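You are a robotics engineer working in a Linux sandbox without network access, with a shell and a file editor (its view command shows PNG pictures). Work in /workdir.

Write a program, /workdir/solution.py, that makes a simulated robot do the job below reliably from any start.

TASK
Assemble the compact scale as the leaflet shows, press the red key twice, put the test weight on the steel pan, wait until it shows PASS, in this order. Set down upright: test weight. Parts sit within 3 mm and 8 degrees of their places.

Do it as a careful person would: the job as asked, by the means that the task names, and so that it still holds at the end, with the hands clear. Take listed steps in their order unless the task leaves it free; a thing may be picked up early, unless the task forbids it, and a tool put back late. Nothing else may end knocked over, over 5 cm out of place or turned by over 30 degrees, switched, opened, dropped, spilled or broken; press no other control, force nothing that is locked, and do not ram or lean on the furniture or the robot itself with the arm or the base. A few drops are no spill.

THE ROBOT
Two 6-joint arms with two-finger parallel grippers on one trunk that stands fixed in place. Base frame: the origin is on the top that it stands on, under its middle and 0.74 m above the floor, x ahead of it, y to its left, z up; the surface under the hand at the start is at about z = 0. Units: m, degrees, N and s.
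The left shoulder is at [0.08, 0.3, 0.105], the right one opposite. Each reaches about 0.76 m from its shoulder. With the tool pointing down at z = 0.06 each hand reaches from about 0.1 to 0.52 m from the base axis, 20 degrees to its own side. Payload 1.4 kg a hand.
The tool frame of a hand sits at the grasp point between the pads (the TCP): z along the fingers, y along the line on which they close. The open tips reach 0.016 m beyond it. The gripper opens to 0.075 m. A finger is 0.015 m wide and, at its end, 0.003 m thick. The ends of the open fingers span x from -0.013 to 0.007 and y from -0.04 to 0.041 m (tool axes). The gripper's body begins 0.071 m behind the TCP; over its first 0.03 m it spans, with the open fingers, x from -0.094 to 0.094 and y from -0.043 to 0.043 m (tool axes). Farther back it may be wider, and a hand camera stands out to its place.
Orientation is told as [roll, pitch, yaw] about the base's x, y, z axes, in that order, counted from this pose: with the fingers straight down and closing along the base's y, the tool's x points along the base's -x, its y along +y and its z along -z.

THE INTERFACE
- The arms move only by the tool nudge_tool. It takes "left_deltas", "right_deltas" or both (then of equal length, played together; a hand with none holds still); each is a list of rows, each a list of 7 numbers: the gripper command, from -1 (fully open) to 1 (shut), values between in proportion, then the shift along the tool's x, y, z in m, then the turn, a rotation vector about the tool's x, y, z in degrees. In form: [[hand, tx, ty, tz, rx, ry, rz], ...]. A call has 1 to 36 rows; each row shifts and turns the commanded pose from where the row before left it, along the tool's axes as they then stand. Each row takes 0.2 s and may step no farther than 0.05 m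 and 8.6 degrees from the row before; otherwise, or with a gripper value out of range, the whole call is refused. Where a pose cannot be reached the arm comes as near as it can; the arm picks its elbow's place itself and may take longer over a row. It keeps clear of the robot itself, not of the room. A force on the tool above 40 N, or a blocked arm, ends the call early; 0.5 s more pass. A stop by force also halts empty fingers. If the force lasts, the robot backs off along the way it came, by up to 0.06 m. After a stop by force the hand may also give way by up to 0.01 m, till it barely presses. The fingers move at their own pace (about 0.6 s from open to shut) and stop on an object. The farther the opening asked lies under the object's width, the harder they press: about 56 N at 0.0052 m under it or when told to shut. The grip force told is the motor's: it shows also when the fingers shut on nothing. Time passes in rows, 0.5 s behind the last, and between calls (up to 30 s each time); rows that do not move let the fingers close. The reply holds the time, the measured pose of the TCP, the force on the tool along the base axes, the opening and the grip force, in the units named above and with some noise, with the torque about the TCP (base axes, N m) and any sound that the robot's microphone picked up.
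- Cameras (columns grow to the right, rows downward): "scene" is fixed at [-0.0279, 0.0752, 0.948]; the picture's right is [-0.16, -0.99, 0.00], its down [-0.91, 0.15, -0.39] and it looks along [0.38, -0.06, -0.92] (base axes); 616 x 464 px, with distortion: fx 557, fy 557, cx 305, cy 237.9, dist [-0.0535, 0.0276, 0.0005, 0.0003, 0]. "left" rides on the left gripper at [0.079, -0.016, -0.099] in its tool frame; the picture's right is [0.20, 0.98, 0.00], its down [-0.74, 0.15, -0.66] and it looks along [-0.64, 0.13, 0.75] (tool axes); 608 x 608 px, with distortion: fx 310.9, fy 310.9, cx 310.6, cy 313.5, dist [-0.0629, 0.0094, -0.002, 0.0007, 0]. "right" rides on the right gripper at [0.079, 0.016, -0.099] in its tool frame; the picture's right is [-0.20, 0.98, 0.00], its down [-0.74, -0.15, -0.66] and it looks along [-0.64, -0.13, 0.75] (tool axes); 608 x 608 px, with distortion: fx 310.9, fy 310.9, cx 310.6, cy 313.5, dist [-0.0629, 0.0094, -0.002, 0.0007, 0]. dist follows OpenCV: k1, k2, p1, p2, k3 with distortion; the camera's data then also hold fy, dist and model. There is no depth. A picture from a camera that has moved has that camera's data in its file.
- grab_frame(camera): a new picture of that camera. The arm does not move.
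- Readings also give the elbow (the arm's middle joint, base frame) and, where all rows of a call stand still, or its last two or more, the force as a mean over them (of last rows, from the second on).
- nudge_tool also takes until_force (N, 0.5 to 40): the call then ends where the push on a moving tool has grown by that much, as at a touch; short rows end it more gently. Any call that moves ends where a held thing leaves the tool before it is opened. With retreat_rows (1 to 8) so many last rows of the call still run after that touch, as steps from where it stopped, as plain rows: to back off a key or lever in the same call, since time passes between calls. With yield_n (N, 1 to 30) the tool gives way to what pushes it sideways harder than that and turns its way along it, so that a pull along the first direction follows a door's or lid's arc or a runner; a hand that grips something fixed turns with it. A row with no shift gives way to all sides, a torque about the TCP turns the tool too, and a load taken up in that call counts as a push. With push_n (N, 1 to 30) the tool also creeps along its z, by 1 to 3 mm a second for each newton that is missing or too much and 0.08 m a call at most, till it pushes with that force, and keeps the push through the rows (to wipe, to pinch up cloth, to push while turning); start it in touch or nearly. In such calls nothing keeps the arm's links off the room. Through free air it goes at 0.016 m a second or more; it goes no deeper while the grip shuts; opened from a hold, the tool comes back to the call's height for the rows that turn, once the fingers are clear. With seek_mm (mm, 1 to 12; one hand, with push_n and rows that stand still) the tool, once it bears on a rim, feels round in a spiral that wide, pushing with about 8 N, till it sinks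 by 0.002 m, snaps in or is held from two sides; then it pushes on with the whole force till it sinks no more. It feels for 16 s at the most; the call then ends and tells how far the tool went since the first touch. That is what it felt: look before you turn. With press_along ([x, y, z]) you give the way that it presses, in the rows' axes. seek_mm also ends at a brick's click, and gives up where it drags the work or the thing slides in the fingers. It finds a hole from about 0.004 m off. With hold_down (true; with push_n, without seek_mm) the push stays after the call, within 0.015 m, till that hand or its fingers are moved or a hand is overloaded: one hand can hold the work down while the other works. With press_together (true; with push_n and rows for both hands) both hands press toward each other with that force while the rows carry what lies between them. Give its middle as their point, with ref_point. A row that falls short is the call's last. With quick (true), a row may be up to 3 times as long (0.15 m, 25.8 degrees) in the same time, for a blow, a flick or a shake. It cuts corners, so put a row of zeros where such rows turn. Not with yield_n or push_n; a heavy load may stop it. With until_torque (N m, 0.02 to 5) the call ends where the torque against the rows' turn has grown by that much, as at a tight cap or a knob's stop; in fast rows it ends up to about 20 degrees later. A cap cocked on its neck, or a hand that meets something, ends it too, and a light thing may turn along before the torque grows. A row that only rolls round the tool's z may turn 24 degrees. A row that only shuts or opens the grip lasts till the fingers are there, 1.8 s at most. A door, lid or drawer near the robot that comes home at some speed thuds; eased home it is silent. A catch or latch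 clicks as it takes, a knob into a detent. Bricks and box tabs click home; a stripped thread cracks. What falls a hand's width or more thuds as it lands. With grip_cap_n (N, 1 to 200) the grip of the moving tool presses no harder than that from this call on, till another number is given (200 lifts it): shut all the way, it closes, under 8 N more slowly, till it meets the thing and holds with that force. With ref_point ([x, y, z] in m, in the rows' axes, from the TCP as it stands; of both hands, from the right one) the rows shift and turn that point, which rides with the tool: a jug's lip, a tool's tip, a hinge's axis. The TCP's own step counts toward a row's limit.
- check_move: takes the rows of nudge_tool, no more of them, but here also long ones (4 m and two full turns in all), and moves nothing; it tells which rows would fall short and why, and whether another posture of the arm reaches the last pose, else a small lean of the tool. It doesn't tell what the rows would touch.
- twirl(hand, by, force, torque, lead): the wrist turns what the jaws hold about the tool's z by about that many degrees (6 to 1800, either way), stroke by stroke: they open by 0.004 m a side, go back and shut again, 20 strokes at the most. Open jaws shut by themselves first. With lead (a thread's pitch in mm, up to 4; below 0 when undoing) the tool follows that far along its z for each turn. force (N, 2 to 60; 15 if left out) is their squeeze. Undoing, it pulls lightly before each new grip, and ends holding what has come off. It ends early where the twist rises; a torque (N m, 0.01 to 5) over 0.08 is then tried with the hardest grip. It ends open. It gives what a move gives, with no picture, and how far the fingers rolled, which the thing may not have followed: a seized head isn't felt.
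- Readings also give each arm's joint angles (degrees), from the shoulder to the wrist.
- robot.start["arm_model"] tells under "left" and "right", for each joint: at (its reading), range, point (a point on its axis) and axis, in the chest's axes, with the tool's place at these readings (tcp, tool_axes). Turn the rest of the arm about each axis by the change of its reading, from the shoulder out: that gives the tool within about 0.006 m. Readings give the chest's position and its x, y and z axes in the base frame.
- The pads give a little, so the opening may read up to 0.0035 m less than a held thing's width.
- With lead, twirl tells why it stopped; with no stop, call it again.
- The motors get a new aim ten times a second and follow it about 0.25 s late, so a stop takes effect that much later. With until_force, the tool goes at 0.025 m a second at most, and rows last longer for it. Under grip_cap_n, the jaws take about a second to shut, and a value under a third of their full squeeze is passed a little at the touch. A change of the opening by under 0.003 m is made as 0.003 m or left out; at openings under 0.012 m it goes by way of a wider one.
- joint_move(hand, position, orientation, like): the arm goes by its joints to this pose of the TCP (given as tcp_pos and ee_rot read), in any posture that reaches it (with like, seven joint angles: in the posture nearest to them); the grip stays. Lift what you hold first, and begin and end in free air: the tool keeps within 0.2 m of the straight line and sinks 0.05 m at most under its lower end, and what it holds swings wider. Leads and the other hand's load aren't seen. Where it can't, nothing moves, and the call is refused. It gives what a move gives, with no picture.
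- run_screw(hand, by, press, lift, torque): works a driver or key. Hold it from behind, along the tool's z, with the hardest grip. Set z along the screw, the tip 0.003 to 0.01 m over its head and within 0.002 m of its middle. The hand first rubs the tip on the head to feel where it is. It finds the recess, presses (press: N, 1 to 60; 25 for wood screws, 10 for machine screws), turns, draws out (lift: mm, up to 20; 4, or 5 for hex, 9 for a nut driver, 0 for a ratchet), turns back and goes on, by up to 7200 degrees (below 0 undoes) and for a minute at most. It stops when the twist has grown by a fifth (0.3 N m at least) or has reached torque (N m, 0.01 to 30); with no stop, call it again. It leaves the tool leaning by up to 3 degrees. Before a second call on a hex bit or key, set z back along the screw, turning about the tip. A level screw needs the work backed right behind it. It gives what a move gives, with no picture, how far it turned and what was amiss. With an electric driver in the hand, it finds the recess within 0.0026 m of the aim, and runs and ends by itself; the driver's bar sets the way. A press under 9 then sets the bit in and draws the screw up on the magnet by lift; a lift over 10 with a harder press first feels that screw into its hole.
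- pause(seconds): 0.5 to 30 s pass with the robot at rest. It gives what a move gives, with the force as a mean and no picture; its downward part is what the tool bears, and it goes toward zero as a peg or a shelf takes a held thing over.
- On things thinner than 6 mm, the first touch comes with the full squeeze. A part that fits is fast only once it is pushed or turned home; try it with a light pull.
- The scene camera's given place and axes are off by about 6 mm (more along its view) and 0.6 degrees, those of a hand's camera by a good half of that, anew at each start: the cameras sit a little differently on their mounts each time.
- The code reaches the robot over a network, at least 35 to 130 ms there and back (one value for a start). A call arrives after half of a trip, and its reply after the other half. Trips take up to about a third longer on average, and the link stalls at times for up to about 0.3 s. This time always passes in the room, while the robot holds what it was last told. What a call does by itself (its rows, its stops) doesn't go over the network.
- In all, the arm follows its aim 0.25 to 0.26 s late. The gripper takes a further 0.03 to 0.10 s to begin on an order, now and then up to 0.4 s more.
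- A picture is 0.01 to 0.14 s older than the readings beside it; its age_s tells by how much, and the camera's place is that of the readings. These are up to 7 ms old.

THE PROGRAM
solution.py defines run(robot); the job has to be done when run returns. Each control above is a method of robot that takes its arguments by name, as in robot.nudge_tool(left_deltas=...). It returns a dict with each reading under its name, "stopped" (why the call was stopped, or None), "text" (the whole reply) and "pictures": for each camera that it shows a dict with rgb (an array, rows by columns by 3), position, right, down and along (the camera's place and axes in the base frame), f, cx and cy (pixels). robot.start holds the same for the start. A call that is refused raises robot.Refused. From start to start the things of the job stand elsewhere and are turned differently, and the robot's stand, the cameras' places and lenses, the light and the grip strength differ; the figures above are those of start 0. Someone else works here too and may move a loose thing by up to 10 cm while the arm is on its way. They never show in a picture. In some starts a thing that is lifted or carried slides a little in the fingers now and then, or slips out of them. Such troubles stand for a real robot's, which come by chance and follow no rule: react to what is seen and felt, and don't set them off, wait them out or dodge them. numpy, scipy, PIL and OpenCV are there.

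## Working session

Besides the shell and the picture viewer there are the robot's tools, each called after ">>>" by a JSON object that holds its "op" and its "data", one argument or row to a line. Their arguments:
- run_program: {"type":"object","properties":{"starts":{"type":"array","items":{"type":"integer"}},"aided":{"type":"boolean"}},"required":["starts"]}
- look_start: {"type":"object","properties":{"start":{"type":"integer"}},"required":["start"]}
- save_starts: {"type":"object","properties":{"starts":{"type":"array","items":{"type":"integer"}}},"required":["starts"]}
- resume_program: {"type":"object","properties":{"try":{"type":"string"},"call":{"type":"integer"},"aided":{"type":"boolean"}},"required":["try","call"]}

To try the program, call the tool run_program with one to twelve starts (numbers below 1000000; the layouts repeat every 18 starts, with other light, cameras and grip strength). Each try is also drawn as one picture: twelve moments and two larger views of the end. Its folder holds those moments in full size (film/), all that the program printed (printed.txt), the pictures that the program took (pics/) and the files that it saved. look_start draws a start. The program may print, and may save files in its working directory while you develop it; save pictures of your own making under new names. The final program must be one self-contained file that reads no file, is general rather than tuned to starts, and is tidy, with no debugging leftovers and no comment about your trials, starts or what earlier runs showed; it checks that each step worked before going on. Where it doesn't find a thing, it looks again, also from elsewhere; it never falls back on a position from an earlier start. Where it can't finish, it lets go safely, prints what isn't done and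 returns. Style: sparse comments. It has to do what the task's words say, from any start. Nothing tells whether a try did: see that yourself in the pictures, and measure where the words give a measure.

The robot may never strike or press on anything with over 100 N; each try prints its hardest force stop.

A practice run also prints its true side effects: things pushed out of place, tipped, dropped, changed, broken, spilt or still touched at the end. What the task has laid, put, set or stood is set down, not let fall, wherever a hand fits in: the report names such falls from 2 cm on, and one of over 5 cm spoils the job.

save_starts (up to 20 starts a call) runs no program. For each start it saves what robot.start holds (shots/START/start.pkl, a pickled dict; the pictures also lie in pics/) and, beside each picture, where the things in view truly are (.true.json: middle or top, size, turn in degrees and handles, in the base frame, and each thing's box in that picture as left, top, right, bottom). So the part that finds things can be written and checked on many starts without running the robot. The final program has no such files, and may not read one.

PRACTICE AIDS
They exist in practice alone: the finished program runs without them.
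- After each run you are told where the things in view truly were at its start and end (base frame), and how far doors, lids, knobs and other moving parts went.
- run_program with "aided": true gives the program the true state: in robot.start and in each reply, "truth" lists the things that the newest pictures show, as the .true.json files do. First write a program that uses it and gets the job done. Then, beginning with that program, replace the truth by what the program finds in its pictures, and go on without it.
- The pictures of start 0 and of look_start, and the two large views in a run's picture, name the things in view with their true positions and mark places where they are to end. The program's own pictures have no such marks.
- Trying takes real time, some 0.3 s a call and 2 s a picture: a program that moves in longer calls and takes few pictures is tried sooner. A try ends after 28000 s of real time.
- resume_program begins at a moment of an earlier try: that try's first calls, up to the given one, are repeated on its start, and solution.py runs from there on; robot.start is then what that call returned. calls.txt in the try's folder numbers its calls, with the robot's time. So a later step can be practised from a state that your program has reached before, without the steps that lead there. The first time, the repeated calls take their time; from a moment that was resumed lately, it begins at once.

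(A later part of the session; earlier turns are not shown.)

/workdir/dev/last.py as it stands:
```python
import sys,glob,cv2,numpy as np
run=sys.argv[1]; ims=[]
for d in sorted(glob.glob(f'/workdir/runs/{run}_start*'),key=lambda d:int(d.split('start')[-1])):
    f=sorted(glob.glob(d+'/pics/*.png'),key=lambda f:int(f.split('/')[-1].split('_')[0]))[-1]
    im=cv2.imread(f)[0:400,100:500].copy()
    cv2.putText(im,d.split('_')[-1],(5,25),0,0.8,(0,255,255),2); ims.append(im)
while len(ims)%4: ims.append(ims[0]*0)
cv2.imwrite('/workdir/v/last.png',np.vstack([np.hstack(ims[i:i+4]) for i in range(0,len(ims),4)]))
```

View /workdir/v/hidden.png

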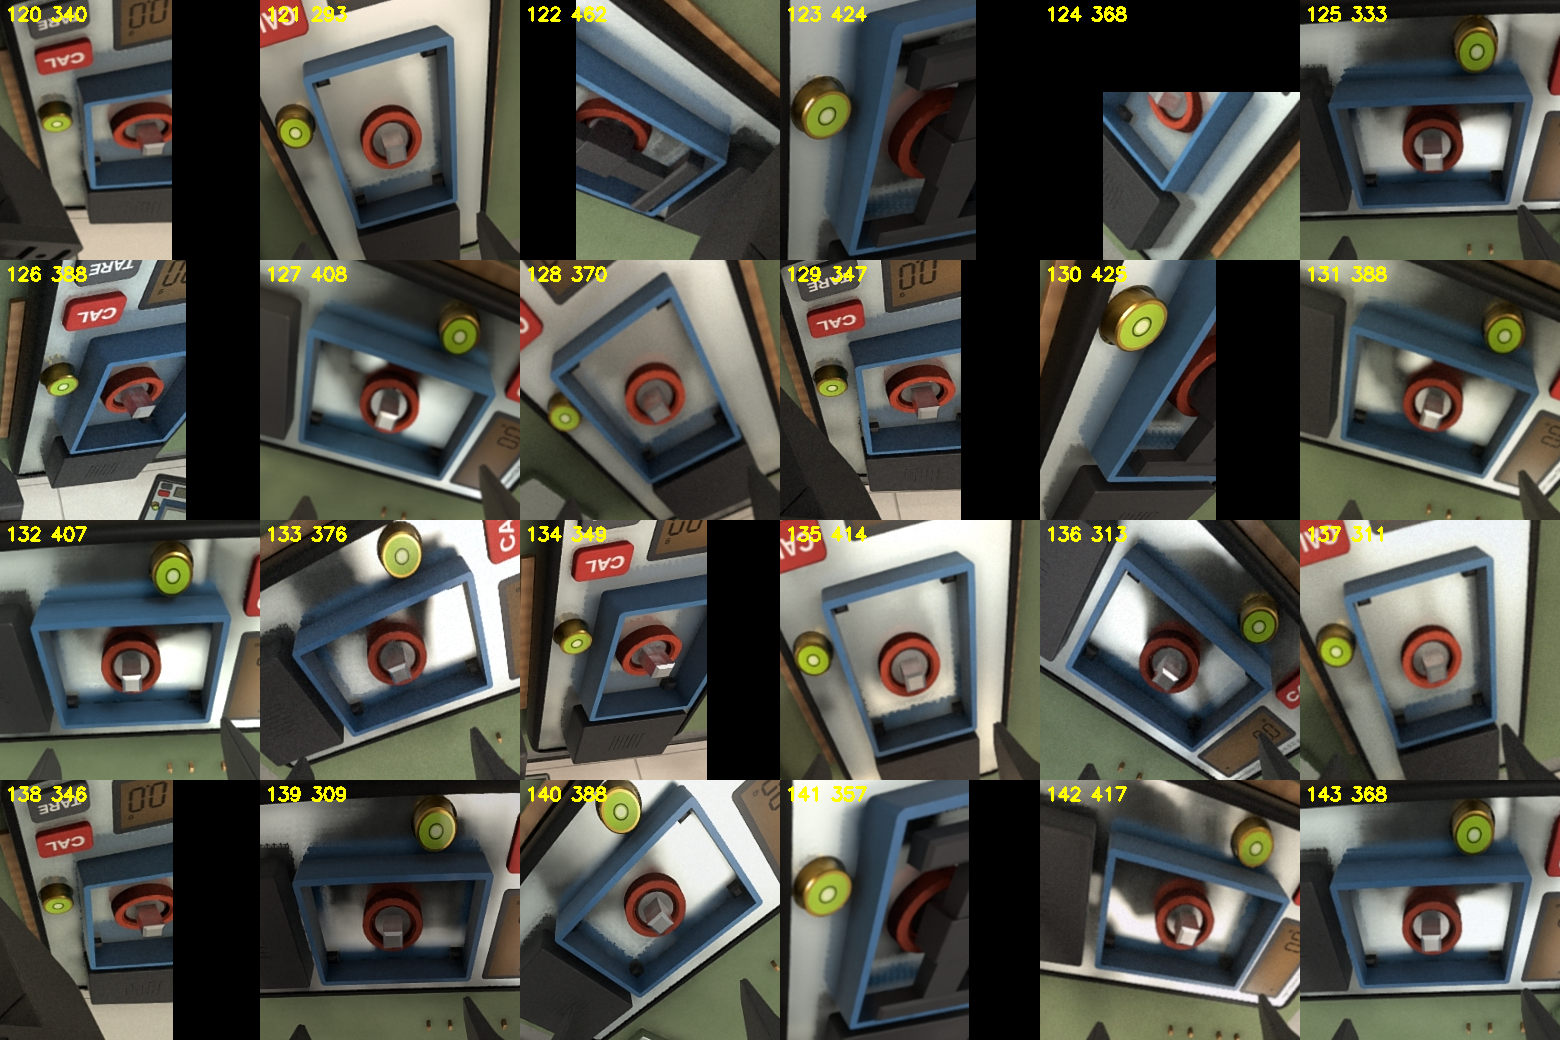

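>>> {"op": "run_program", "data": {
  "starts": [144,145,146,147,148,149,150,151,152,153,154,155],
  "aided": false
}}

```text
start 144: the program ran to its end; ended at 722 s after 488 calls; force stops 0; side effects: none; picture: runs/060_start144/film.png
truly, at the start (base frame, m): dust seal middle [0.294, 0.112, 0.014], turned -132.0 degrees; steel pan middle [0.475, -0.143, 0.014], turned 24.0 degrees; pan guard middle [0.366, -0.26, 0.018], turned 0.0 degrees; penlight battery middle [0.276, 0.171, 0.016], turned 159.0 degrees; penlight battery middle [0.367, 0.162, 0.016], turned -155.0 degrees; battery cover middle [0.48, 0.168, 0.018], turned 166.0 degrees; bubble level middle [0.241, 0.227, 0.017], turned 112.0 degrees; pan support middle [0.303, -0.123, 0.019], turned -90.0 degrees; red key middle [0.305, -0.032, 0.031], slid to -0.0 (shut 0.0, open 0.002); test weight middle [0.184, -0.187, 0.019], turned -88.0 degrees; steel pan top [0.475, -0.143, 0.019], turned 24.0 degrees; compact scale middle [0.368, 0.002, 0.03], turned -90.0 degrees; grey key middle [0.282, -0.032, 0.031], slid to -0.0 (shut 0.0, open 0.002); scale job board middle [0.368, 0.002, 0.012], turned -90.0 degrees; leaflet middle [0.628, 0.002, 0.133], turned -90.0 degrees
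truly, at the end (base frame, m): dust seal middle [0.364, 0.002, 0.034], turned 75.0 degrees; steel pan middle [0.364, 0.003, 0.05], turned -90.0 degrees; pan guard middle [0.365, 0.002, 0.038], turned 90.0 degrees; battery cover middle [0.436, 0.002, 0.038], turned 90.0 degrees; bubble level middle [0.346, -0.04, 0.031], turned -154.0 degrees; pan support middle [0.364, 0.002, 0.046], turned -90.0 degrees; red key middle [0.305, -0.032, 0.031], slid to -0.0 (shut 0.0, open 0.002); test weight middle [0.365, 0.002, 0.088], turned -107.0 degrees; steel pan top [0.364, 0.003, 0.055], turned -90.0 degrees; compact scale middle [0.368, 0.002, 0.03], turned -90.0 degrees; grey key middle [0.282, -0.032, 0.031], slid to -0.0 (shut 0.0, open 0.002); scale job board middle [0.368, 0.002, 0.012], turned -90.0 degrees; leaflet middle [0.628, 0.002, 0.133], turned -90.0 degrees
truly, parts that move: red key slides from 0 (shut) to 2 (open) mm: -0 at the start, -0 to 1.5 on the way, -0 at the end; grey key slides from 0 (shut) to 2 (open) mm: -0 at the start, -0 to -0 on the way, -0 at the end
The scale is assembled and shows PASS.

start 145: the program ran to its end; ended at 702 s after 477 calls; force stops 0; side effects: none; picture: runs/060_start145/film.png
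truly, at the start (base frame, m): dust seal middle [0.186, 0.159, 0.014], turned 114.0 degrees; steel pan middle [0.363, -0.123, 0.014], turned -90.0 degrees; pan guard middle [0.334, -0.227, 0.018], turned 63.0 degrees; penlight battery middle [0.323, 0.24, 0.016], turned 5.0 degrees; penlight battery middle [0.192, 0.256, 0.016], turned -9.0 degrees; battery cover middle [0.388, 0.117, 0.018], turned -115.0 degrees; bubble level middle [0.256, 0.273, 0.008], turned -180.0 degrees; pan support middle [0.265, -0.101, 0.016], turned 82.0 degrees; red key middle [0.255, -0.032, 0.031], slid to -0.0 (shut 0.0, open 0.002); test weight middle [0.222, -0.233, 0.042], turned -14.0 degrees; steel pan top [0.363, -0.123, 0.019], turned -90.0 degrees; compact scale middle [0.318, 0.002, 0.03], turned -90.0 degrees; scale job board middle [0.318, 0.002, 0.012], turned -90.0 degrees; grey key middle [0.232, -0.032, 0.031], slid to -0.0 (shut 0.0, open 0.002); leaflet middle [0.579, 0.009, 0.133], turned -90.0 degrees; duster middle [0.568, 0.702, 0.021], its own corners [[0.507, 0.675, 0.001], [0.473, 0.751, 0.004], [0.582, 0.651, 0.042], [0.623, 0.618, 0.001]], 21% lying open
truly, at the end (base frame, m): steel pan middle [0.314, 0.002, 0.05], turned -90.0 degrees; pan guard middle [0.314, 0.001, 0.038], turned 90.0 degrees; battery cover middle [0.386, 0.002, 0.038], turned 91.0 degrees; bubble level middle [0.296, -0.04, 0.031], turned 169.0 degrees; red key middle [0.255, -0.032, 0.031], slid to -0.0 (shut 0.0, open 0.002); test weight middle [0.312, 0.001, 0.088], turned 32.0 degrees; steel pan top [0.314, 0.002, 0.055], turned -90.0 degrees; compact scale middle [0.318, 0.002, 0.03], turned -90.0 degrees; grey key middle [0.232, -0.032, 0.031], slid to -0.0 (shut 0.0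, open 0.002); scale job board middle [0.318, 0.002, 0.012], turned -90.0 degrees; leaflet middle [0.579, 0.009, 0.133], turned -90.0 degrees; duster middle [0.568, 0.702, 0.021], its own corners [[0.507, 0.675, 0.001], [0.473, 0.751, 0.004], [0.582, 0.651, 0.042], [0.623, 0.618, 0.001]], 21% lying open
truly, parts that move: red key slides from 0 (shut) to 2 (open) mm: -0 at the start, -0 to 1.5 on the way, -0 at the end; grey key slides from 0 (shut) to 2 (open) mm: -0 at the start, -0 to -0 on the way, -0 at the end
The scale is assembled and shows PASS.

start 146: the program ran to its end; ended at 654 s after 471 calls; force stops 0; side effects: none; picture: runs/060_start146/film.png
truly, at the start (base frame, m): dust seal middle [0.358, 0.211, 0.014], turned 103.0 degrees; steel pan middle [0.413, -0.173, 0.014], turned -90.0 degrees; pan guard middle [0.464, -0.296, 0.018], turned -134.0 degrees; penlight battery middle [0.177, -0.016, 0.007], turned 143.0 degrees; penlight battery middle [0.268, 0.26, 0.007], turned 34.0 degrees; battery cover middle [0.392, 0.133, 0.018], turned -165.0 degrees; bubble level middle [0.224, 0.145, 0.008], turned -81.0 degrees; pan support middle [0.247, -0.277, 0.016], turned 144.0 degrees; red key middle [0.305, -0.082, 0.031], slid to -0.0 (shut 0.0, open 0.002); test weight middle [0.335, -0.286, 0.042], turned -171.0 degrees; steel pan top [0.413, -0.173, 0.019], turned -90.0 degrees; compact scale middle [0.368, -0.048, 0.03], turned -90.0 degrees; grey key middle [0.282, -0.082, 0.031], slid to -0.0 (shut 0.0, open 0.002); scale job board middle [0.368, -0.048, 0.012], turned -90.0 degrees; leaflet middle [0.628, -0.048, 0.133], turned -90.0 degrees; duster middle [0.618, 0.652, 0.021], its own corners [[0.557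, 0.625, 0.001], [0.523, 0.701, 0.004], [0.632, 0.601, 0.042], [0.673, 0.568, 0.001]], 21% lying open
truly, at the end (base frame, m): dust seal middle [0.365, -0.048, 0.034], turned 124.0 degrees; steel pan middle [0.364, -0.049, 0.05], turned -90.0 degrees; pan guard middle [0.364, -0.049, 0.038], turned -90.0 degrees; battery cover middle [0.437, -0.048, 0.038], turned 91.0 degrees; bubble level middle [0.347, -0.091, 0.031], turned -140.0 degrees; pan support middle [0.365, -0.049, 0.046], turned 90.0 degrees; red key middle [0.306, -0.083, 0.031], slid to -0.0 (shut 0.0, open 0.002); test weight middle [0.365, -0.048, 0.088], turned -131.0 degrees; steel pan top [0.364, -0.049, 0.055], turned -90.0 degrees; compact scale middle [0.369, -0.049, 0.03], turned -90.0 degrees; grey key middle [0.283, -0.083, 0.031], slid to -0.0 (shut 0.0, open 0.002); scale job board middle [0.368, -0.048, 0.012], turned -90.0 degrees; leaflet middle [0.628, -0.048, 0.133], turned -90.0 degrees; duster middle [0.618, 0.652, 0.021], its own corners [[0.557, 0.625, 0.001], [0.523, 0.701, 0.004], [0.632, 0.601, 0.042], [0.673, 0.568, 0.001]], 21% lying open
truly, parts that move: red key slides from 0 (shut) to 2 (open) mm: -0 at the start, -0 to 1.5 on the way, -0 at the end; grey key slides from 0 (shut) to 2 (open) mm: -0 at the start, -0 to -0 on the way, -0 at the end
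The scale is assembled and shows PASS.

start 147: the program ran to its end; ended at 608 s after 430 calls; force stops 0; side effects: none; picture: runs/060_start147/film.png
truly, at the start (base frame, m): dust seal middle [0.218, 0.199, 0.014], turned -97.0 degrees; steel pan middle [0.363, -0.073, 0.014], turned -90.0 degrees; pan guard middle [0.4, -0.21, 0.018], turned -65.0 degrees; penlight battery middle [0.119, 0.13, 0.007], turned -85.0 degrees; penlight battery middle [0.3, 0.308, 0.016], turned -135.0 degrees; battery cover middle [0.433, 0.185, 0.018], turned 15.0 degrees; bubble level middle [0.227, 0.278, 0.017], turned 95.0 degrees; pan support middle [0.193, -0.05, 0.016], turned 95.0 degrees; red key middle [0.255, 0.018, 0.031], slid to -0.0 (shut 0.0, open 0.002); test weight middle [0.189, -0.143, 0.042], turned -116.0 degrees; steel pan top [0.363, -0.073, 0.019], turned -90.0 degrees; compact scale middle [0.318, 0.052, 0.03], turned -90.0 degrees; scale job board middle [0.318, 0.052, 0.012], turned -90.0 degrees; leaflet middle [0.584, 0.043, 0.133], turned -89.0 degrees; grey key middle [0.232, 0.018, 0.031], slid to -0.0 (shut 0.0, open 0.002)
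truly, at the end (base frame, m): steel pan middle [0.314, 0.053, 0.05], turned -90.0 degrees; pan guard middle [0.314, 0.052, 0.038], turned -90.0 degrees; battery cover middle [0.386, 0.053, 0.038], turned -90.0 degrees; bubble level middle [0.296, 0.01, 0.031], turned 156.0 degrees; red key middle [0.255, 0.018, 0.031], slid to -0.0 (shut 0.0, open 0.002); test weight middle [0.315, 0.053, 0.088], turned -150.0 degrees; steel pan top [0.314, 0.053, 0.055], turned -90.0 degrees; compact scale middle [0.318, 0.052, 0.03], turned -90.0 degrees; scale job board middle [0.318, 0.052, 0.012], turned -90.0 degrees; leaflet middle [0.584, 0.043, 0.133], turned -89.0 degrees; grey key middle [0.232, 0.018, 0.031], slid to -0.0 (shut 0.0, open 0.002)
truly, parts that move: red key slides from 0 (shut) to 2 (open) mm: -0 at the start, -0 to 1.5 on the way, -0 at the end; grey key slides from 0 (shut) to 2 (open) mm: -0 at the start, -0 to -0 on the way, -0 at the end
The scale is assembled and shows PASS.

start 148: the program ran to its end; ended at 728 s after 496 calls; force stops 0; side effects: none; picture: runs/060_start148/film.png
truly, at the start (base frame, m): dust seal middle [0.227, 0.156, 0.011], turned 101.0 degrees; steel pan middle [0.407, -0.107, 0.014], turned -77.0 degrees; pan guard middle [0.446, -0.267, 0.017], turned -32.0 degrees; penlight battery middle [0.244, 0.071, 0.016], turned -92.0 degrees; penlight battery middle [0.321, 0.239, 0.016], turned 128.0 degrees; battery cover middle [0.484, 0.187, 0.018], turned 70.0 degrees; bubble level middle [0.24, 0.212, 0.017], turned -161.0 degrees; pan support middle [0.312, -0.138, 0.016], turned 93.0 degrees; red key middle [0.305, -0.032, 0.031], slid to -0.0 (shut 0.0, open 0.002); test weight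 middle [0.286, -0.313, 0.019], turned 178.0 degrees; steel pan top [0.407, -0.107, 0.019], turned -77.0 degrees; compact scale middle [0.368, 0.002, 0.03], turned -90.0 degrees; grey key middle [0.282, -0.032, 0.031], slid to -0.0 (shut 0.0, open 0.002); scale job board middle [0.368, 0.002, 0.012], turned -90.0 degrees; leaflet middle [0.634, 0.046, 0.133], turned -90.0 degrees
truly, at the end (base frame, m): steel pan middle [0.364, 0.003, 0.05], turned -90.0 degrees; pan guard middle [0.364, 0.002, 0.038], turned -90.0 degrees; battery cover middle [0.436, 0.003, 0.038], turned -90.0 degrees; bubble level middle [0.346, -0.04, 0.031], turned -173.0 degrees; red key middle [0.305, -0.032, 0.031], slid to -0.0 (shut 0.0, open 0.002); test weight middle [0.364, 0.004, 0.088], turned 54.0 degrees; steel pan top [0.364, 0.003, 0.055], turned -90.0 degrees; compact scale middle [0.368, 0.002, 0.03], turned -90.0 degrees; grey key middle [0.282, -0.032, 0.031], slid to -0.0 (shut 0.0, open 0.002); scale job board middle [0.368, 0.002, 0.012], turned -90.0 degrees; leaflet middle [0.634, 0.046, 0.133], turned -90.0 degrees
truly, parts that move: red key slides from 0 (shut) to 2 (open) mm: -0 at the start, -0 to 1.5 on the way, -0 at the end; grey key slides from 0 (shut) to 2 (open) mm: -0 at the start, -0 to -0 on the way, -0 at the end
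The scale is assembled and shows PASS.

start 149: the program ran to its end; ended at 793 s after 538 calls; force stops 0; side effects: none; picture: runs/060_start149/film.png
truly, at the start (base frame, m): dust seal middle [0.174, 0.154, 0.01], turned -118.0 degrees; steel pan middle [0.42, -0.124, 0.014], turned 51.0 degrees; pan guard middle [0.424, -0.235, 0.018], turned 162.0 degrees; penlight battery middle [0.246, 0.311, 0.007], turned -48.0 degrees; penlight battery middle [0.251, 0.208, 0.016], turned 55.0 degrees; battery cover middle [0.351, 0.277, 0.015], turned -29.0 degrees; bubble level middle [0.164, -0.082, 0.008], turned -88.0 degrees; pan support middle [0.31, -0.196, 0.016], turned 5.0 degrees; red key middle [0.255, -0.032, 0.031], slid to -0.0 (shut 0.0, open 0.002); test weight middle [0.223, -0.145, 0.042], turned -74.0 degrees; steel pan top [0.42, -0.124, 0.019], turned 51.0 degrees; compact scale middle [0.318, 0.002, 0.03], turned -90.0 degrees; leaflet middle [0.581, 0.071, 0.133], turned -91.0 degrees; scale job board middle [0.318, 0.002, 0.012], turned -90.0 degrees; grey key middle [0.232, -0.032, 0.031], slid to -0.0 (shut 0.0, open 0.002)
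truly, at the end (base frame, m): steel pan middle [0.314, 0.001, 0.05], turned -90.0 degrees; pan guard middle [0.314, 0.002, 0.038], turned -90.0 degrees; battery cover middle [0.386, 0.001, 0.038], turned -90.0 degrees; bubble level middle [0.296, -0.04, 0.031], turned 56.0 degrees; red key middle [0.255, -0.032, 0.031], slid to -0.0 (shut 0.0, open 0.002); test weight middle [0.315, 0.002, 0.088], turned -70.0 degrees; steel pan top [0.314, 0.001, 0.055], turned -90.0 degrees; compact scale middle [0.318, 0.001, 0.03], turned -90.0 degrees; leaflet middle [0.581, 0.071, 0.133], turned -91.0 degrees; scale job board middle [0.318, 0.002, 0.012], turned -90.0 degrees; grey key middle [0.232, -0.032, 0.031], slid to -0.0 (shut 0.0, open 0.002); duster middle [0.568, 0.702, 0.021], its own corners [[0.507, 0.675, 0.001], [0.473, 0.751, 0.004], [0.582, 0.651, 0.042], [0.623, 0.618, 0.001]], 21% lying open
truly, parts that move: red key slides from 0 (shut) to 2 (open) mm: -0 at the start, -0 to 1.5 on the way, -0 at the end; grey key slides from 0 (shut) to 2 (open) mm: -0 at the start, -0 to -0 on the way, -0 at the end
Looking again: the pan support is not where it was.
Looking again: the steel pan has slipped from the hand.
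The scale is assembled and shows PASS.

start 150: the program ran to its end; ended at 765 s after 543 calls; force stops 0; side effects: none; picture: runs/060_start150/film.png
truly, at the start (base frame, m): dust seal middle [0.287, -0.088, 0.014], turned 73.0 degrees; steel pan middle [0.402, -0.116, 0.014], turned -18.0 degrees; pan guard middle [0.389, -0.236, 0.018], turned -16.0 degrees; penlight battery middle [0.172, 0.057, 0.013], turned -6.0 degrees; penlight battery middle [0.25, 0.184, 0.016], turned -166.0 degrees; battery cover middle [0.436, 0.15, 0.018], turned -105.0 degrees; bubble level middle [0.169, 0.097, 0.008], turned -88.0 degrees; pan support middle [0.17, -0.24, 0.009], turned 46.0 degrees; red key middle [0.255, -0.032, 0.031], slid to -0.0 (shut 0.0, open 0.002); test weight middle [0.281, -0.175, 0.042], turned 73.0 degrees; steel pan top [0.402, -0.116, 0.019], turned -18.0 degrees; compact scale middle [0.318, 0.002, 0.03], turned -90.0 degrees; grey key middle [0.232, -0.032, 0.031], slid to -0.0 (shut 0.0, open 0.002); scale job board middle [0.318, 0.002, 0.012], turned -90.0 degrees; leaflet middle [0.578, 0.002, 0.133], turned -90.0 degrees
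truly, at the end (base frame, m): steel pan middle [0.314, 0.002, 0.05], turned -90.0 degrees; pan guard middle [0.314, 0.001, 0.038], turned -90.0 degrees; battery cover middle [0.386, 0.002, 0.038], turned 90.0 degrees; bubble level middle [0.296, -0.04, 0.031], turned 78.0 degrees; red key middle [0.255, -0.032, 0.031], slid to -0.0 (shut 0.0, open 0.002); test weight middle [0.315, 0.002, 0.088], turned 42.0 degrees; steel pan top [0.314, 0.002, 0.055], turned -90.0 degrees; compact scale middle [0.318, 0.002, 0.03], turned -90.0 degrees; grey key middle [0.232, -0.032, 0.031], slid to -0.0 (shut 0.0, open 0.002); scale job board middle [0.318, 0.002, 0.012], turned -90.0 degrees; leaflet middle [0.578, 0.002, 0.133], turned -90.0 degrees
truly, parts that move: red key slides from 0 (shut) to 2 (open) mm: -0 at the start, -0 to 1.5 on the way, -0 at the end; grey key slides from 0 (shut) to 2 (open) mm: -0 at the start, -0 to -0 on the way, -0 at the end
The scale is assembled and shows PASS.

start 151: the program ran to its end; ended at 648 s after 448 calls; force stops 0; side effects: none; picture: runs/060_start151/film.png
truly, at the start (base frame, m): dust seal middle [0.293, 0.218, 0.011], turned -74.0 degrees; steel pan middle [0.413, -0.173, 0.014], turned -90.0 degrees; pan guard middle [0.462, -0.261, 0.018], turned -143.0 degrees; penlight battery middle [0.32, 0.14, 0.016], turned 127.0 degrees; penlight battery middle [0.287, 0.283, 0.007], turned -39.0 degrees; battery cover middle [0.448, 0.203, 0.018], turned 172.0 degrees; bubble level middle [0.243, 0.087, 0.017], turned -23.0 degrees; pan support middle [0.376, -0.275, 0.016], turned 3.0 degrees; red key middle [0.305, -0.082, 0.031], slid to -0.0 (shut 0.0, open 0.002); test weight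 middle [0.237, -0.287, 0.042], turned 14.0 degrees; steel pan top [0.413, -0.173, 0.019], turned -90.0 degrees; compact scale middle [0.368, -0.048, 0.03], turned -90.0 degrees; grey key middle [0.282, -0.082, 0.031], slid to -0.0 (shut 0.0, open 0.002); scale job board middle [0.368, -0.048, 0.012], turned -90.0 degrees; leaflet middle [0.628, -0.048, 0.133], turned -90.0 degrees; duster middle [0.618, 0.652, 0.021], its own corners [[0.557, 0.625, 0.001], [0.523, 0.701, 0.004], [0.632, 0.601, 0.042], [0.673, 0.568, 0.001]], 21% lying open
truly, at the end (base frame, m): dust seal middle [0.364, -0.048, 0.034], turned 103.0 degrees; steel pan middle [0.364, -0.048, 0.05], turned -90.0 degrees; pan guard middle [0.363, -0.048, 0.038], turned -90.0 degrees; battery cover middle [0.436, -0.047, 0.038], turned 90.0 degrees; bubble level middle [0.346, -0.09, 0.031], turned -97.0 degrees; pan support middle [0.364, -0.048, 0.046], turned -89.0 degrees; red key middle [0.305, -0.082, 0.031], slid to -0.0 (shut 0.0, open 0.002); test weight middle [0.364, -0.048, 0.088], turned 49.0 degrees; steel pan top [0.364, -0.048, 0.055], turned -90.0 degrees; compact scale middle [0.368, -0.048, 0.03], turned -90.0 degrees; grey key middle [0.282, -0.082, 0.031], slid to -0.0 (shut 0.0, open 0.002); scale job board middle [0.368, -0.048, 0.012], turned -90.0 degrees; leaflet middle [0.628, -0.048, 0.133], turned -90.0 degrees; duster middle [0.618, 0.652, 0.021], its own corners [[0.557, 0.625, 0.001], [0.523, 0.701, 0.004], [0.632, 0.601, 0.042], [0.673, 0.568, 0.001]], 21% lying open
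truly, parts that move: red key slides from 0 (shut) to 2 (open) mm: -0 at the start, -0 to 1.5 on the way, -0 at the end; grey key slides from 0 (shut) to 2 (open) mm: -0 at the start, -0 to -0 on the way, -0 at the end
The scale is assembled and shows PASS.

start 152: the program ran to its end; ended at 574 s after 425 calls; force stops 0; side effects: none; picture: runs/060_start152/film.png
truly, at the start (base frame, m): dust seal middle [0.18, 0.014, 0.012], turned 70.0 degrees; steel pan middle [0.363, -0.123, 0.014], turned -90.0 degrees; pan guard middle [0.37, -0.25, 0.018], turned 164.0 degrees; penlight battery middle [0.175, 0.308, 0.007], turned 34.0 degrees; penlight battery middle [0.227, 0.184, 0.016], turned -122.0 degrees; battery cover middle [0.351, 0.116, 0.018], turned 101.0 degrees; bubble level middle [0.294, 0.198, 0.017], turned 150.0 degrees; pan support middle [0.253, -0.123, 0.019], turned -90.0 degrees; red key middle [0.255, -0.032, 0.031], slid to -0.0 (shut 0.0, open 0.002); test weight middle [0.211, -0.193, 0.042], turned -23.0 degrees; steel pan top [0.363, -0.123, 0.019], turned -90.0 degrees; compact scale middle [0.318, 0.002, 0.03], turned -90.0 degrees; leaflet middle [0.578, 0.053, 0.133], turned -89.0 degrees; scale job board middle [0.318, 0.002, 0.012], turned -90.0 degrees; grey key middle [0.232, -0.032, 0.031], slid to -0.0 (shut 0.0, open 0.002); duster middle [0.568, 0.702, 0.021], its own corners [[0.507, 0.675, 0.001], [0.473, 0.751, 0.004], [0.582, 0.651, 0.042], [0.623, 0.618, 0.001]], 21% lying open
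truly, at the end (base frame, m): steel pan middle [0.314, 0.002, 0.05], turned -90.0 degrees; pan guard middle [0.314, 0.002, 0.038], turned 90.0 degrees; battery cover middle [0.386, 0.002, 0.038], turned 90.0 degrees; bubble level middle [0.296, -0.04, 0.031], turned 166.0 degrees; red key middle [0.255, -0.032, 0.031], slid to -0.0 (shut 0.0, open 0.002); test weight middle [0.314, 0.002, 0.088], turned -25.0 degrees; steel pan top [0.314, 0.002, 0.055], turned -90.0 degrees; compact scale middle [0.318, 0.002, 0.03], turned -90.0 degrees; leaflet middle [0.578, 0.053, 0.133], turned -89.0 degrees; scale job board middle [0.318, 0.002, 0.012], turned -90.0 degrees; grey key middle [0.232, -0.032, 0.031], slid to -0.0 (shut 0.0, open 0.002)
truly, parts that move: red key slides from 0 (shut) to 2 (open) mm: -0 at the start, -0 to 1.5 on the way, -0 at the end; grey key slides from 0 (shut) to 2 (open) mm: -0 at the start, -0 to -0 on the way, -0 at the end
The scale is assembled and shows PASS.

start 153: the program ran to its end; ended at 613 s after 429 calls; force stops 0; side effects: none; picture: runs/060_start153/film.png
truly, at the start (base frame, m): dust seal middle [0.246, 0.242, 0.014], turned -40.0 degrees; steel pan middle [0.413, -0.073, 0.014], turned -90.0 degrees; pan guard middle [0.456, -0.16, 0.018], turned 146.0 degrees; penlight battery middle [0.254, 0.178, 0.016], turned 57.0 degrees; penlight battery middle [0.369, 0.19, 0.016], turned -35.0 degrees; battery cover middle [0.478, 0.272, 0.018], turned -133.0 degrees; bubble level middle [0.242, 0.1, 0.017], turned 172.0 degrees; pan support middle [0.247, -0.08, 0.016], turned -124.0 degrees; red key middle [0.305, 0.018, 0.031], slid to -0.0 (shut 0.0, open 0.002); test weight middle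 [0.363, -0.193, 0.042], turned -145.0 degrees; steel pan top [0.413, -0.073, 0.019], turned -90.0 degrees; compact scale middle [0.368, 0.052, 0.03], turned -90.0 degrees; scale job board middle [0.368, 0.052, 0.012], turned -90.0 degrees; grey key middle [0.282, 0.018, 0.031], slid to -0.0 (shut 0.0, open 0.002); leaflet middle [0.628, 0.052, 0.133], turned -90.0 degrees
truly, at the end (base frame, m): steel pan middle [0.364, 0.052, 0.05], turned -90.0 degrees; pan guard middle [0.364, 0.052, 0.038], turned 90.0 degrees; battery cover middle [0.436, 0.052, 0.038], turned 90.0 degrees; bubble level middle [0.346, 0.01, 0.031], turned 126.0 degrees; red key middle [0.305, 0.019, 0.031], slid to -0.0 (shut 0.0, open 0.002); test weight middle [0.365, 0.051, 0.088], turned 116.0 degrees; steel pan top [0.364, 0.052, 0.055], turned -90.0 degrees; compact scale middle [0.368, 0.052, 0.03], turned -90.0 degrees; scale job board middle [0.368, 0.052, 0.012], turned -90.0 degrees; grey key middle [0.282, 0.019, 0.031], slid to -0.0 (shut 0.0, open 0.002); leaflet middle [0.628, 0.052, 0.133], turned -90.0 degrees
truly, parts that move: red key slides from 0 (shut) to 2 (open) mm: -0 at the start, -0 to 1.5 on the way, -0 at the end; grey key slides from 0 (shut) to 2 (open) mm: -0 at the start, -0 to -0 on the way, -0 at the end
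The scale is assembled and shows PASS.

start 154: the program ran to its end; ended at 665 s after 469 calls; force stops 0; side effects: none; picture: runs/060_start154/film.png
truly, at the start (base frame, m): dust seal middle [0.227, 0.293, 0.011], turned 145.0 degrees; steel pan middle [0.454, -0.068, 0.014], turned -176.0 degrees; pan guard middle [0.445, -0.158, 0.018], turned -94.0 degrees; penlight battery middle [0.383, 0.3, 0.016], turned -84.0 degrees; penlight battery middle [0.25, 0.25, 0.016], turned 176.0 degrees; battery cover middle [0.47, 0.196, 0.018], turned -10.0 degrees; bubble level middle [0.239, 0.172, 0.017], turned -71.0 degrees; pan support middle [0.335, -0.13, 0.016], turned -83.0 degrees; red key middle [0.305, 0.018, 0.031], slid to -0.0 (shut 0.0, open 0.002); test weight middle [0.27, -0.2, 0.042], turned -25.0 degrees; steel pan top [0.454, -0.068, 0.019], turned -176.0 degrees; compact scale middle [0.368, 0.052, 0.03], turned -90.0 degrees; scale job board middle [0.368, 0.052, 0.012], turned -90.0 degrees; grey key middle [0.282, 0.018, 0.031], slid to -0.0 (shut 0.0, open 0.002); leaflet middle [0.622, 0.066, 0.133], turned -91.0 degrees
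truly, at the end (base frame, m): steel pan middle [0.364, 0.051, 0.05], turned 90.0 degrees; pan guard middle [0.364, 0.051, 0.038], turned -90.0 degrees; battery cover middle [0.437, 0.051, 0.038], turned -90.0 degrees; bubble level middle [0.346, 0.01, 0.031], turned -179.0 degrees; red key middle [0.306, 0.018, 0.031], slid to -0.0 (shut 0.0, open 0.002); test weight middle [0.365, 0.052, 0.088], turned -140.0 degrees; steel pan top [0.364, 0.051, 0.055], turned -90.0 degrees; compact scale middle [0.369, 0.051, 0.03], turned -90.0 degrees; scale job board middle [0.368, 0.052, 0.012], turned -90.0 degrees; grey key middle [0.283, 0.018, 0.031], slid to -0.0 (shut 0.0, open 0.002); leaflet middle [0.622, 0.066, 0.133], turned -91.0 degrees
truly, parts that move: red key slides from 0 (shut) to 2 (open) mm: -0 at the start, -0 to 1.5 on the way, -0 at the end; grey key slides from 0 (shut) to 2 (open) mm: -0 at the start, -0 to -0 on the way, -0 at the end
The scale is assembled and shows PASS.

start 155: the program ran to its end; ended at 649 s after 450 calls; force stops 0; side effects: none; picture: runs/060_start155/film.png
truly, at the start (base frame, m): dust seal middle [0.242, 0.105, 0.014], turned 110.0 degrees; steel pan middle [0.449, -0.16, 0.014], turned -78.0 degrees; pan guard middle [0.38, -0.317, 0.016], turned 77.0 degrees; penlight battery middle [0.2, -0.091, 0.007], turned -99.0 degrees; penlight battery middle [0.31, 0.205, 0.016], turned 18.0 degrees; battery cover middle [0.478, 0.081, 0.018], turned -173.0 degrees; bubble level middle [0.38, 0.06, 0.017], turned -55.0 degrees; pan support middle [0.376, 0.159, 0.016], turned -172.0 degrees; red key middle [0.305, -0.082, 0.031], slid to -0.0 (shut 0.0, open 0.002); test weight middle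 [0.263, -0.301, 0.042], turned 76.0 degrees; steel pan top [0.449, -0.16, 0.019], turned -78.0 degrees; compact scale middle [0.368, -0.048, 0.03], turned -90.0 degrees; grey key middle [0.282, -0.082, 0.031], slid to -0.0 (shut 0.0, open 0.002); scale job board middle [0.368, -0.048, 0.012], turned -90.0 degrees; leaflet middle [0.628, -0.048, 0.133], turned -90.0 degrees; duster middle [0.618, 0.652, 0.021], its own corners [[0.557, 0.625, 0.001], [0.523, 0.701, 0.004], [0.632, 0.601, 0.042], [0.673, 0.568, 0.001]], 21% lying open
truly, at the end (base frame, m): dust seal middle [0.364, -0.048, 0.034], turned -85.0 degrees; steel pan middle [0.364, -0.048, 0.05], turned -90.0 degrees; pan guard middle [0.364, -0.048, 0.038], turned 90.0 degrees; battery cover middle [0.436, -0.048, 0.038], turned 90.0 degrees; bubble level middle [0.346, -0.09, 0.031], turned -96.0 degrees; pan support middle [0.364, -0.048, 0.046], turned -90.0 degrees; red key middle [0.305, -0.082, 0.031], slid to -0.0 (shut 0.0, open 0.002); test weight middle [0.366, -0.048, 0.088], turned 118.0 degrees; steel pan top [0.364, -0.048, 0.055], turned -90.0 degrees; compact scale middle [0.368, -0.048, 0.03], turned -90.0 degrees; grey key middle [0.282, -0.082, 0.031], slid to -0.0 (shut 0.0, open 0.002); scale job board middle [0.368, -0.048, 0.012], turned -90.0 degrees; leaflet middle [0.628, -0.048, 0.133], turned -90.0 degrees; duster middle [0.618, 0.652, 0.021], its own corners [[0.557, 0.625, 0.001], [0.523, 0.701, 0.004], [0.632, 0.601, 0.042], [0.673, 0.568, 0.001]], 21% lying open
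truly, parts that move: red key slides from 0 (shut) to 2 (open) mm: -0 at the start, -0 to 1.5 on the way, -0 at the end; grey key slides from 0 (shut) to 2 (open) mm: -0 at the start, -0 to -0 on the way, -0 at the end
The scale is assembled and shows PASS.
```

```bash
cd /workdir && md5sum solution.py && grep -n "#" solution.py | cut -c1-140; grep -n "print(" solution.py; grep -nE "open\(|\.load\(|imread|imwrite|pickle|truth|sleep" solution.py
```

```text
c9c2f83fd784a745b2ee2819aac485c8  solution.py
26:# ---------------------------------------------------------------- geometry
123:# ---------------------------------------------------------------- kinematics
185:# ---------------------------------------------------------------- vision
187:# Colour weights: the inside of an outline is higher in this channel than its outside.
404:# ---------------------------------------------------------------- the things of the job
405:# The world frame has the base's axes and lies on the table under the middle of the scale.
434:# The robot's own post and feet, in its base frame.
492:# A grasp of this cost only serves to get a part out of an awkward place.
547:# A seat has the pushes that take a part home; they end at the snap, if it has one.
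562:# A finger's sections from its tip up: z, its back edge in x, its front edge, its thickness.
597:# ---------------------------------------------------------------- one arm
608:    # Doubt about the joint offsets, the camera's mount and the arm's foot.
712:        # In free air the readings show where the command has really got to.
823:# ---------------------------------------------------------------- free space
924:# ---------------------------------------------------------------- finding parts
1169:# ---------------------------------------------------------------- planning
1229:    # Finishing is the cost, for each arm and grasp, of all that follows the pick.
1245:# ---------------------------------------------------------------- the job
1311:    # Until the scale is found, the world frame lies this far ahead of the robot.
1341:    # ------------------------------------------------------------ getting about
1411:    # ------------------------------------------------------------ finding
1539:    # ------------------------------------------------------------ handling
1685:            # A part that has landed on a rim is highest on that side.
1762:        # A finger that rubs on a snapped part would lift the scale.
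1791:    # ------------------------------------------------------------ the steps
1800:                print("Looking again: %s." % trouble)
1840:        print("The scale has not taken the test weight; calibrating again.")
1868:        print("The scale is assembled and shows PASS.")
1870:        print("Stopped: %s. Not done: %s." % (trouble, "; ".join(name for name, _ in steps)))
1874:        print("The hands are not clear: %s." % trouble)
```

```bash
cd /workdir && python3 dev/last.py 060; python3 dev/hidden.py 060; python3 -c "
import cv2,numpy as np
a=cv2.imread('v/last.png'); b=cv2.imread('v/hidden.png')
a=cv2.resize(a,(1200,900)); b=cv2.resize(b,(1200,400))
cv2.imwrite('v/both.png',np.vstack([a,b]))"; cat runs/05[89]_start*/printed.txt runs/060_start*/printed.txt | sort | uniq -c; grep -l "Looking" runs/05[89]_start*/printed.txt runs/060_start*/printed.txt | wc -l; cmp solution.py runs/060_start155/solution.py && cmp solution.py runs/058_start120/solution.py && echo same
```

```text
      1 Looking again: the battery cover is not where it was.
      1 Looking again: the battery has slipped from the hand.
      1 Looking again: the battery is not under the hand.
      2 Looking again: the battery is not where it was.
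      1 Looking again: the bubble level is not where it was.
      1 Looking again: the pan guard is not where it was.
      1 Looking again: the pan support is not under the hand.
      2 Looking again: the pan support is not where it was.
      2 Looking again: the steel pan has slipped from the hand.
     36 The scale is assembled and shows PASS.
10
same
```

View /workdir/v/both.png

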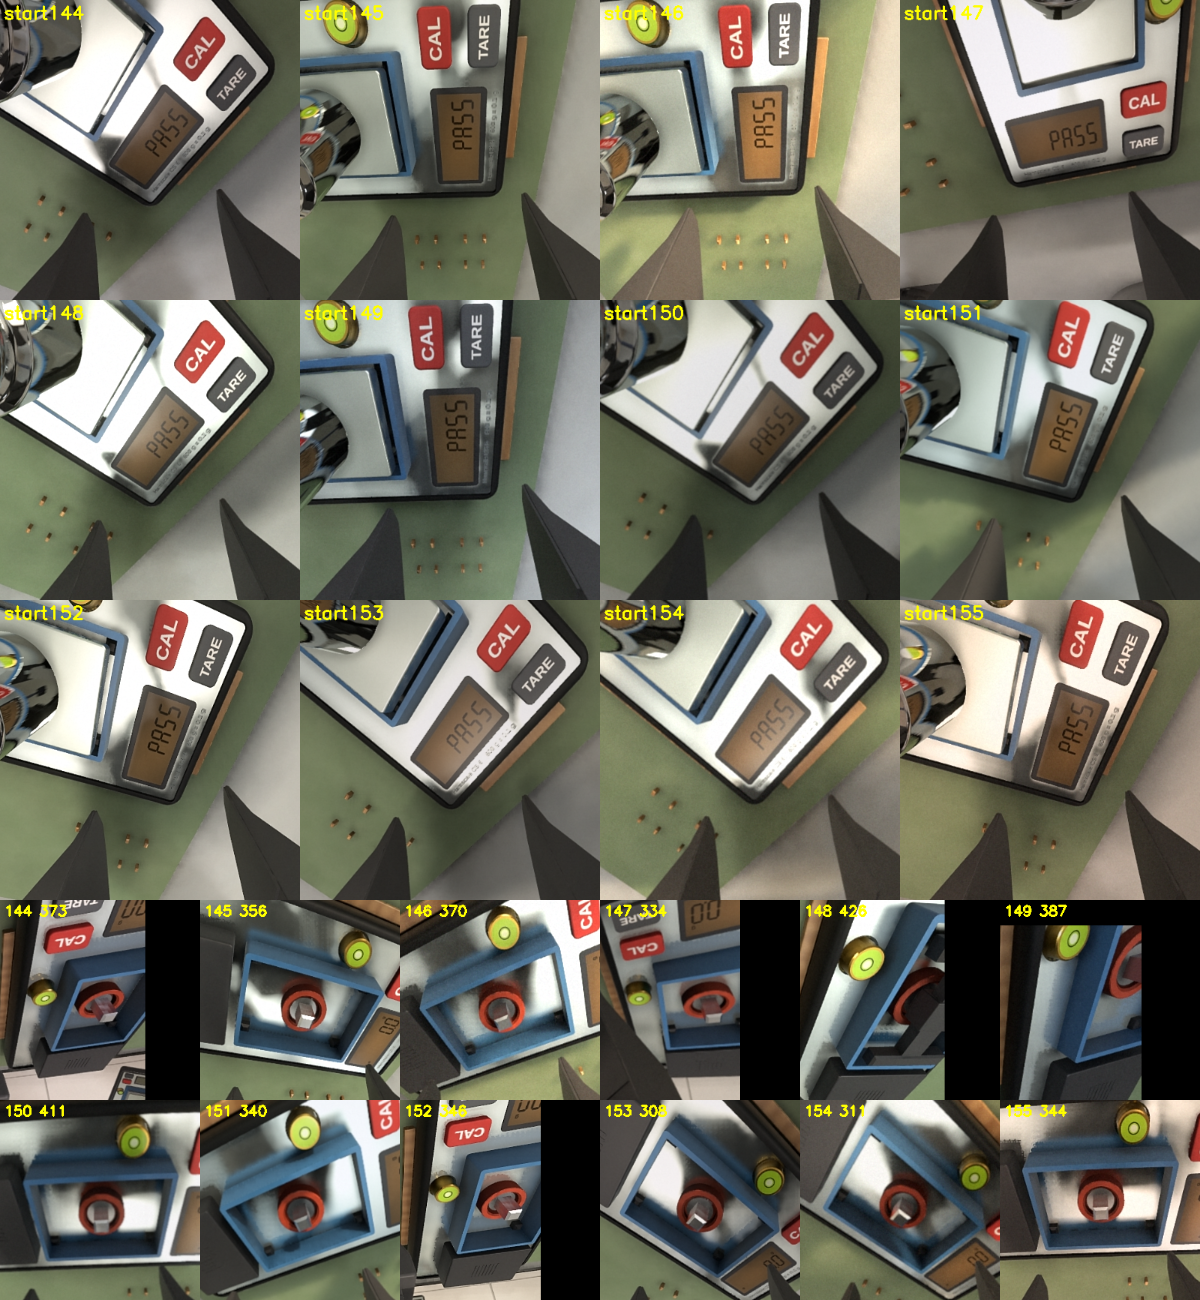

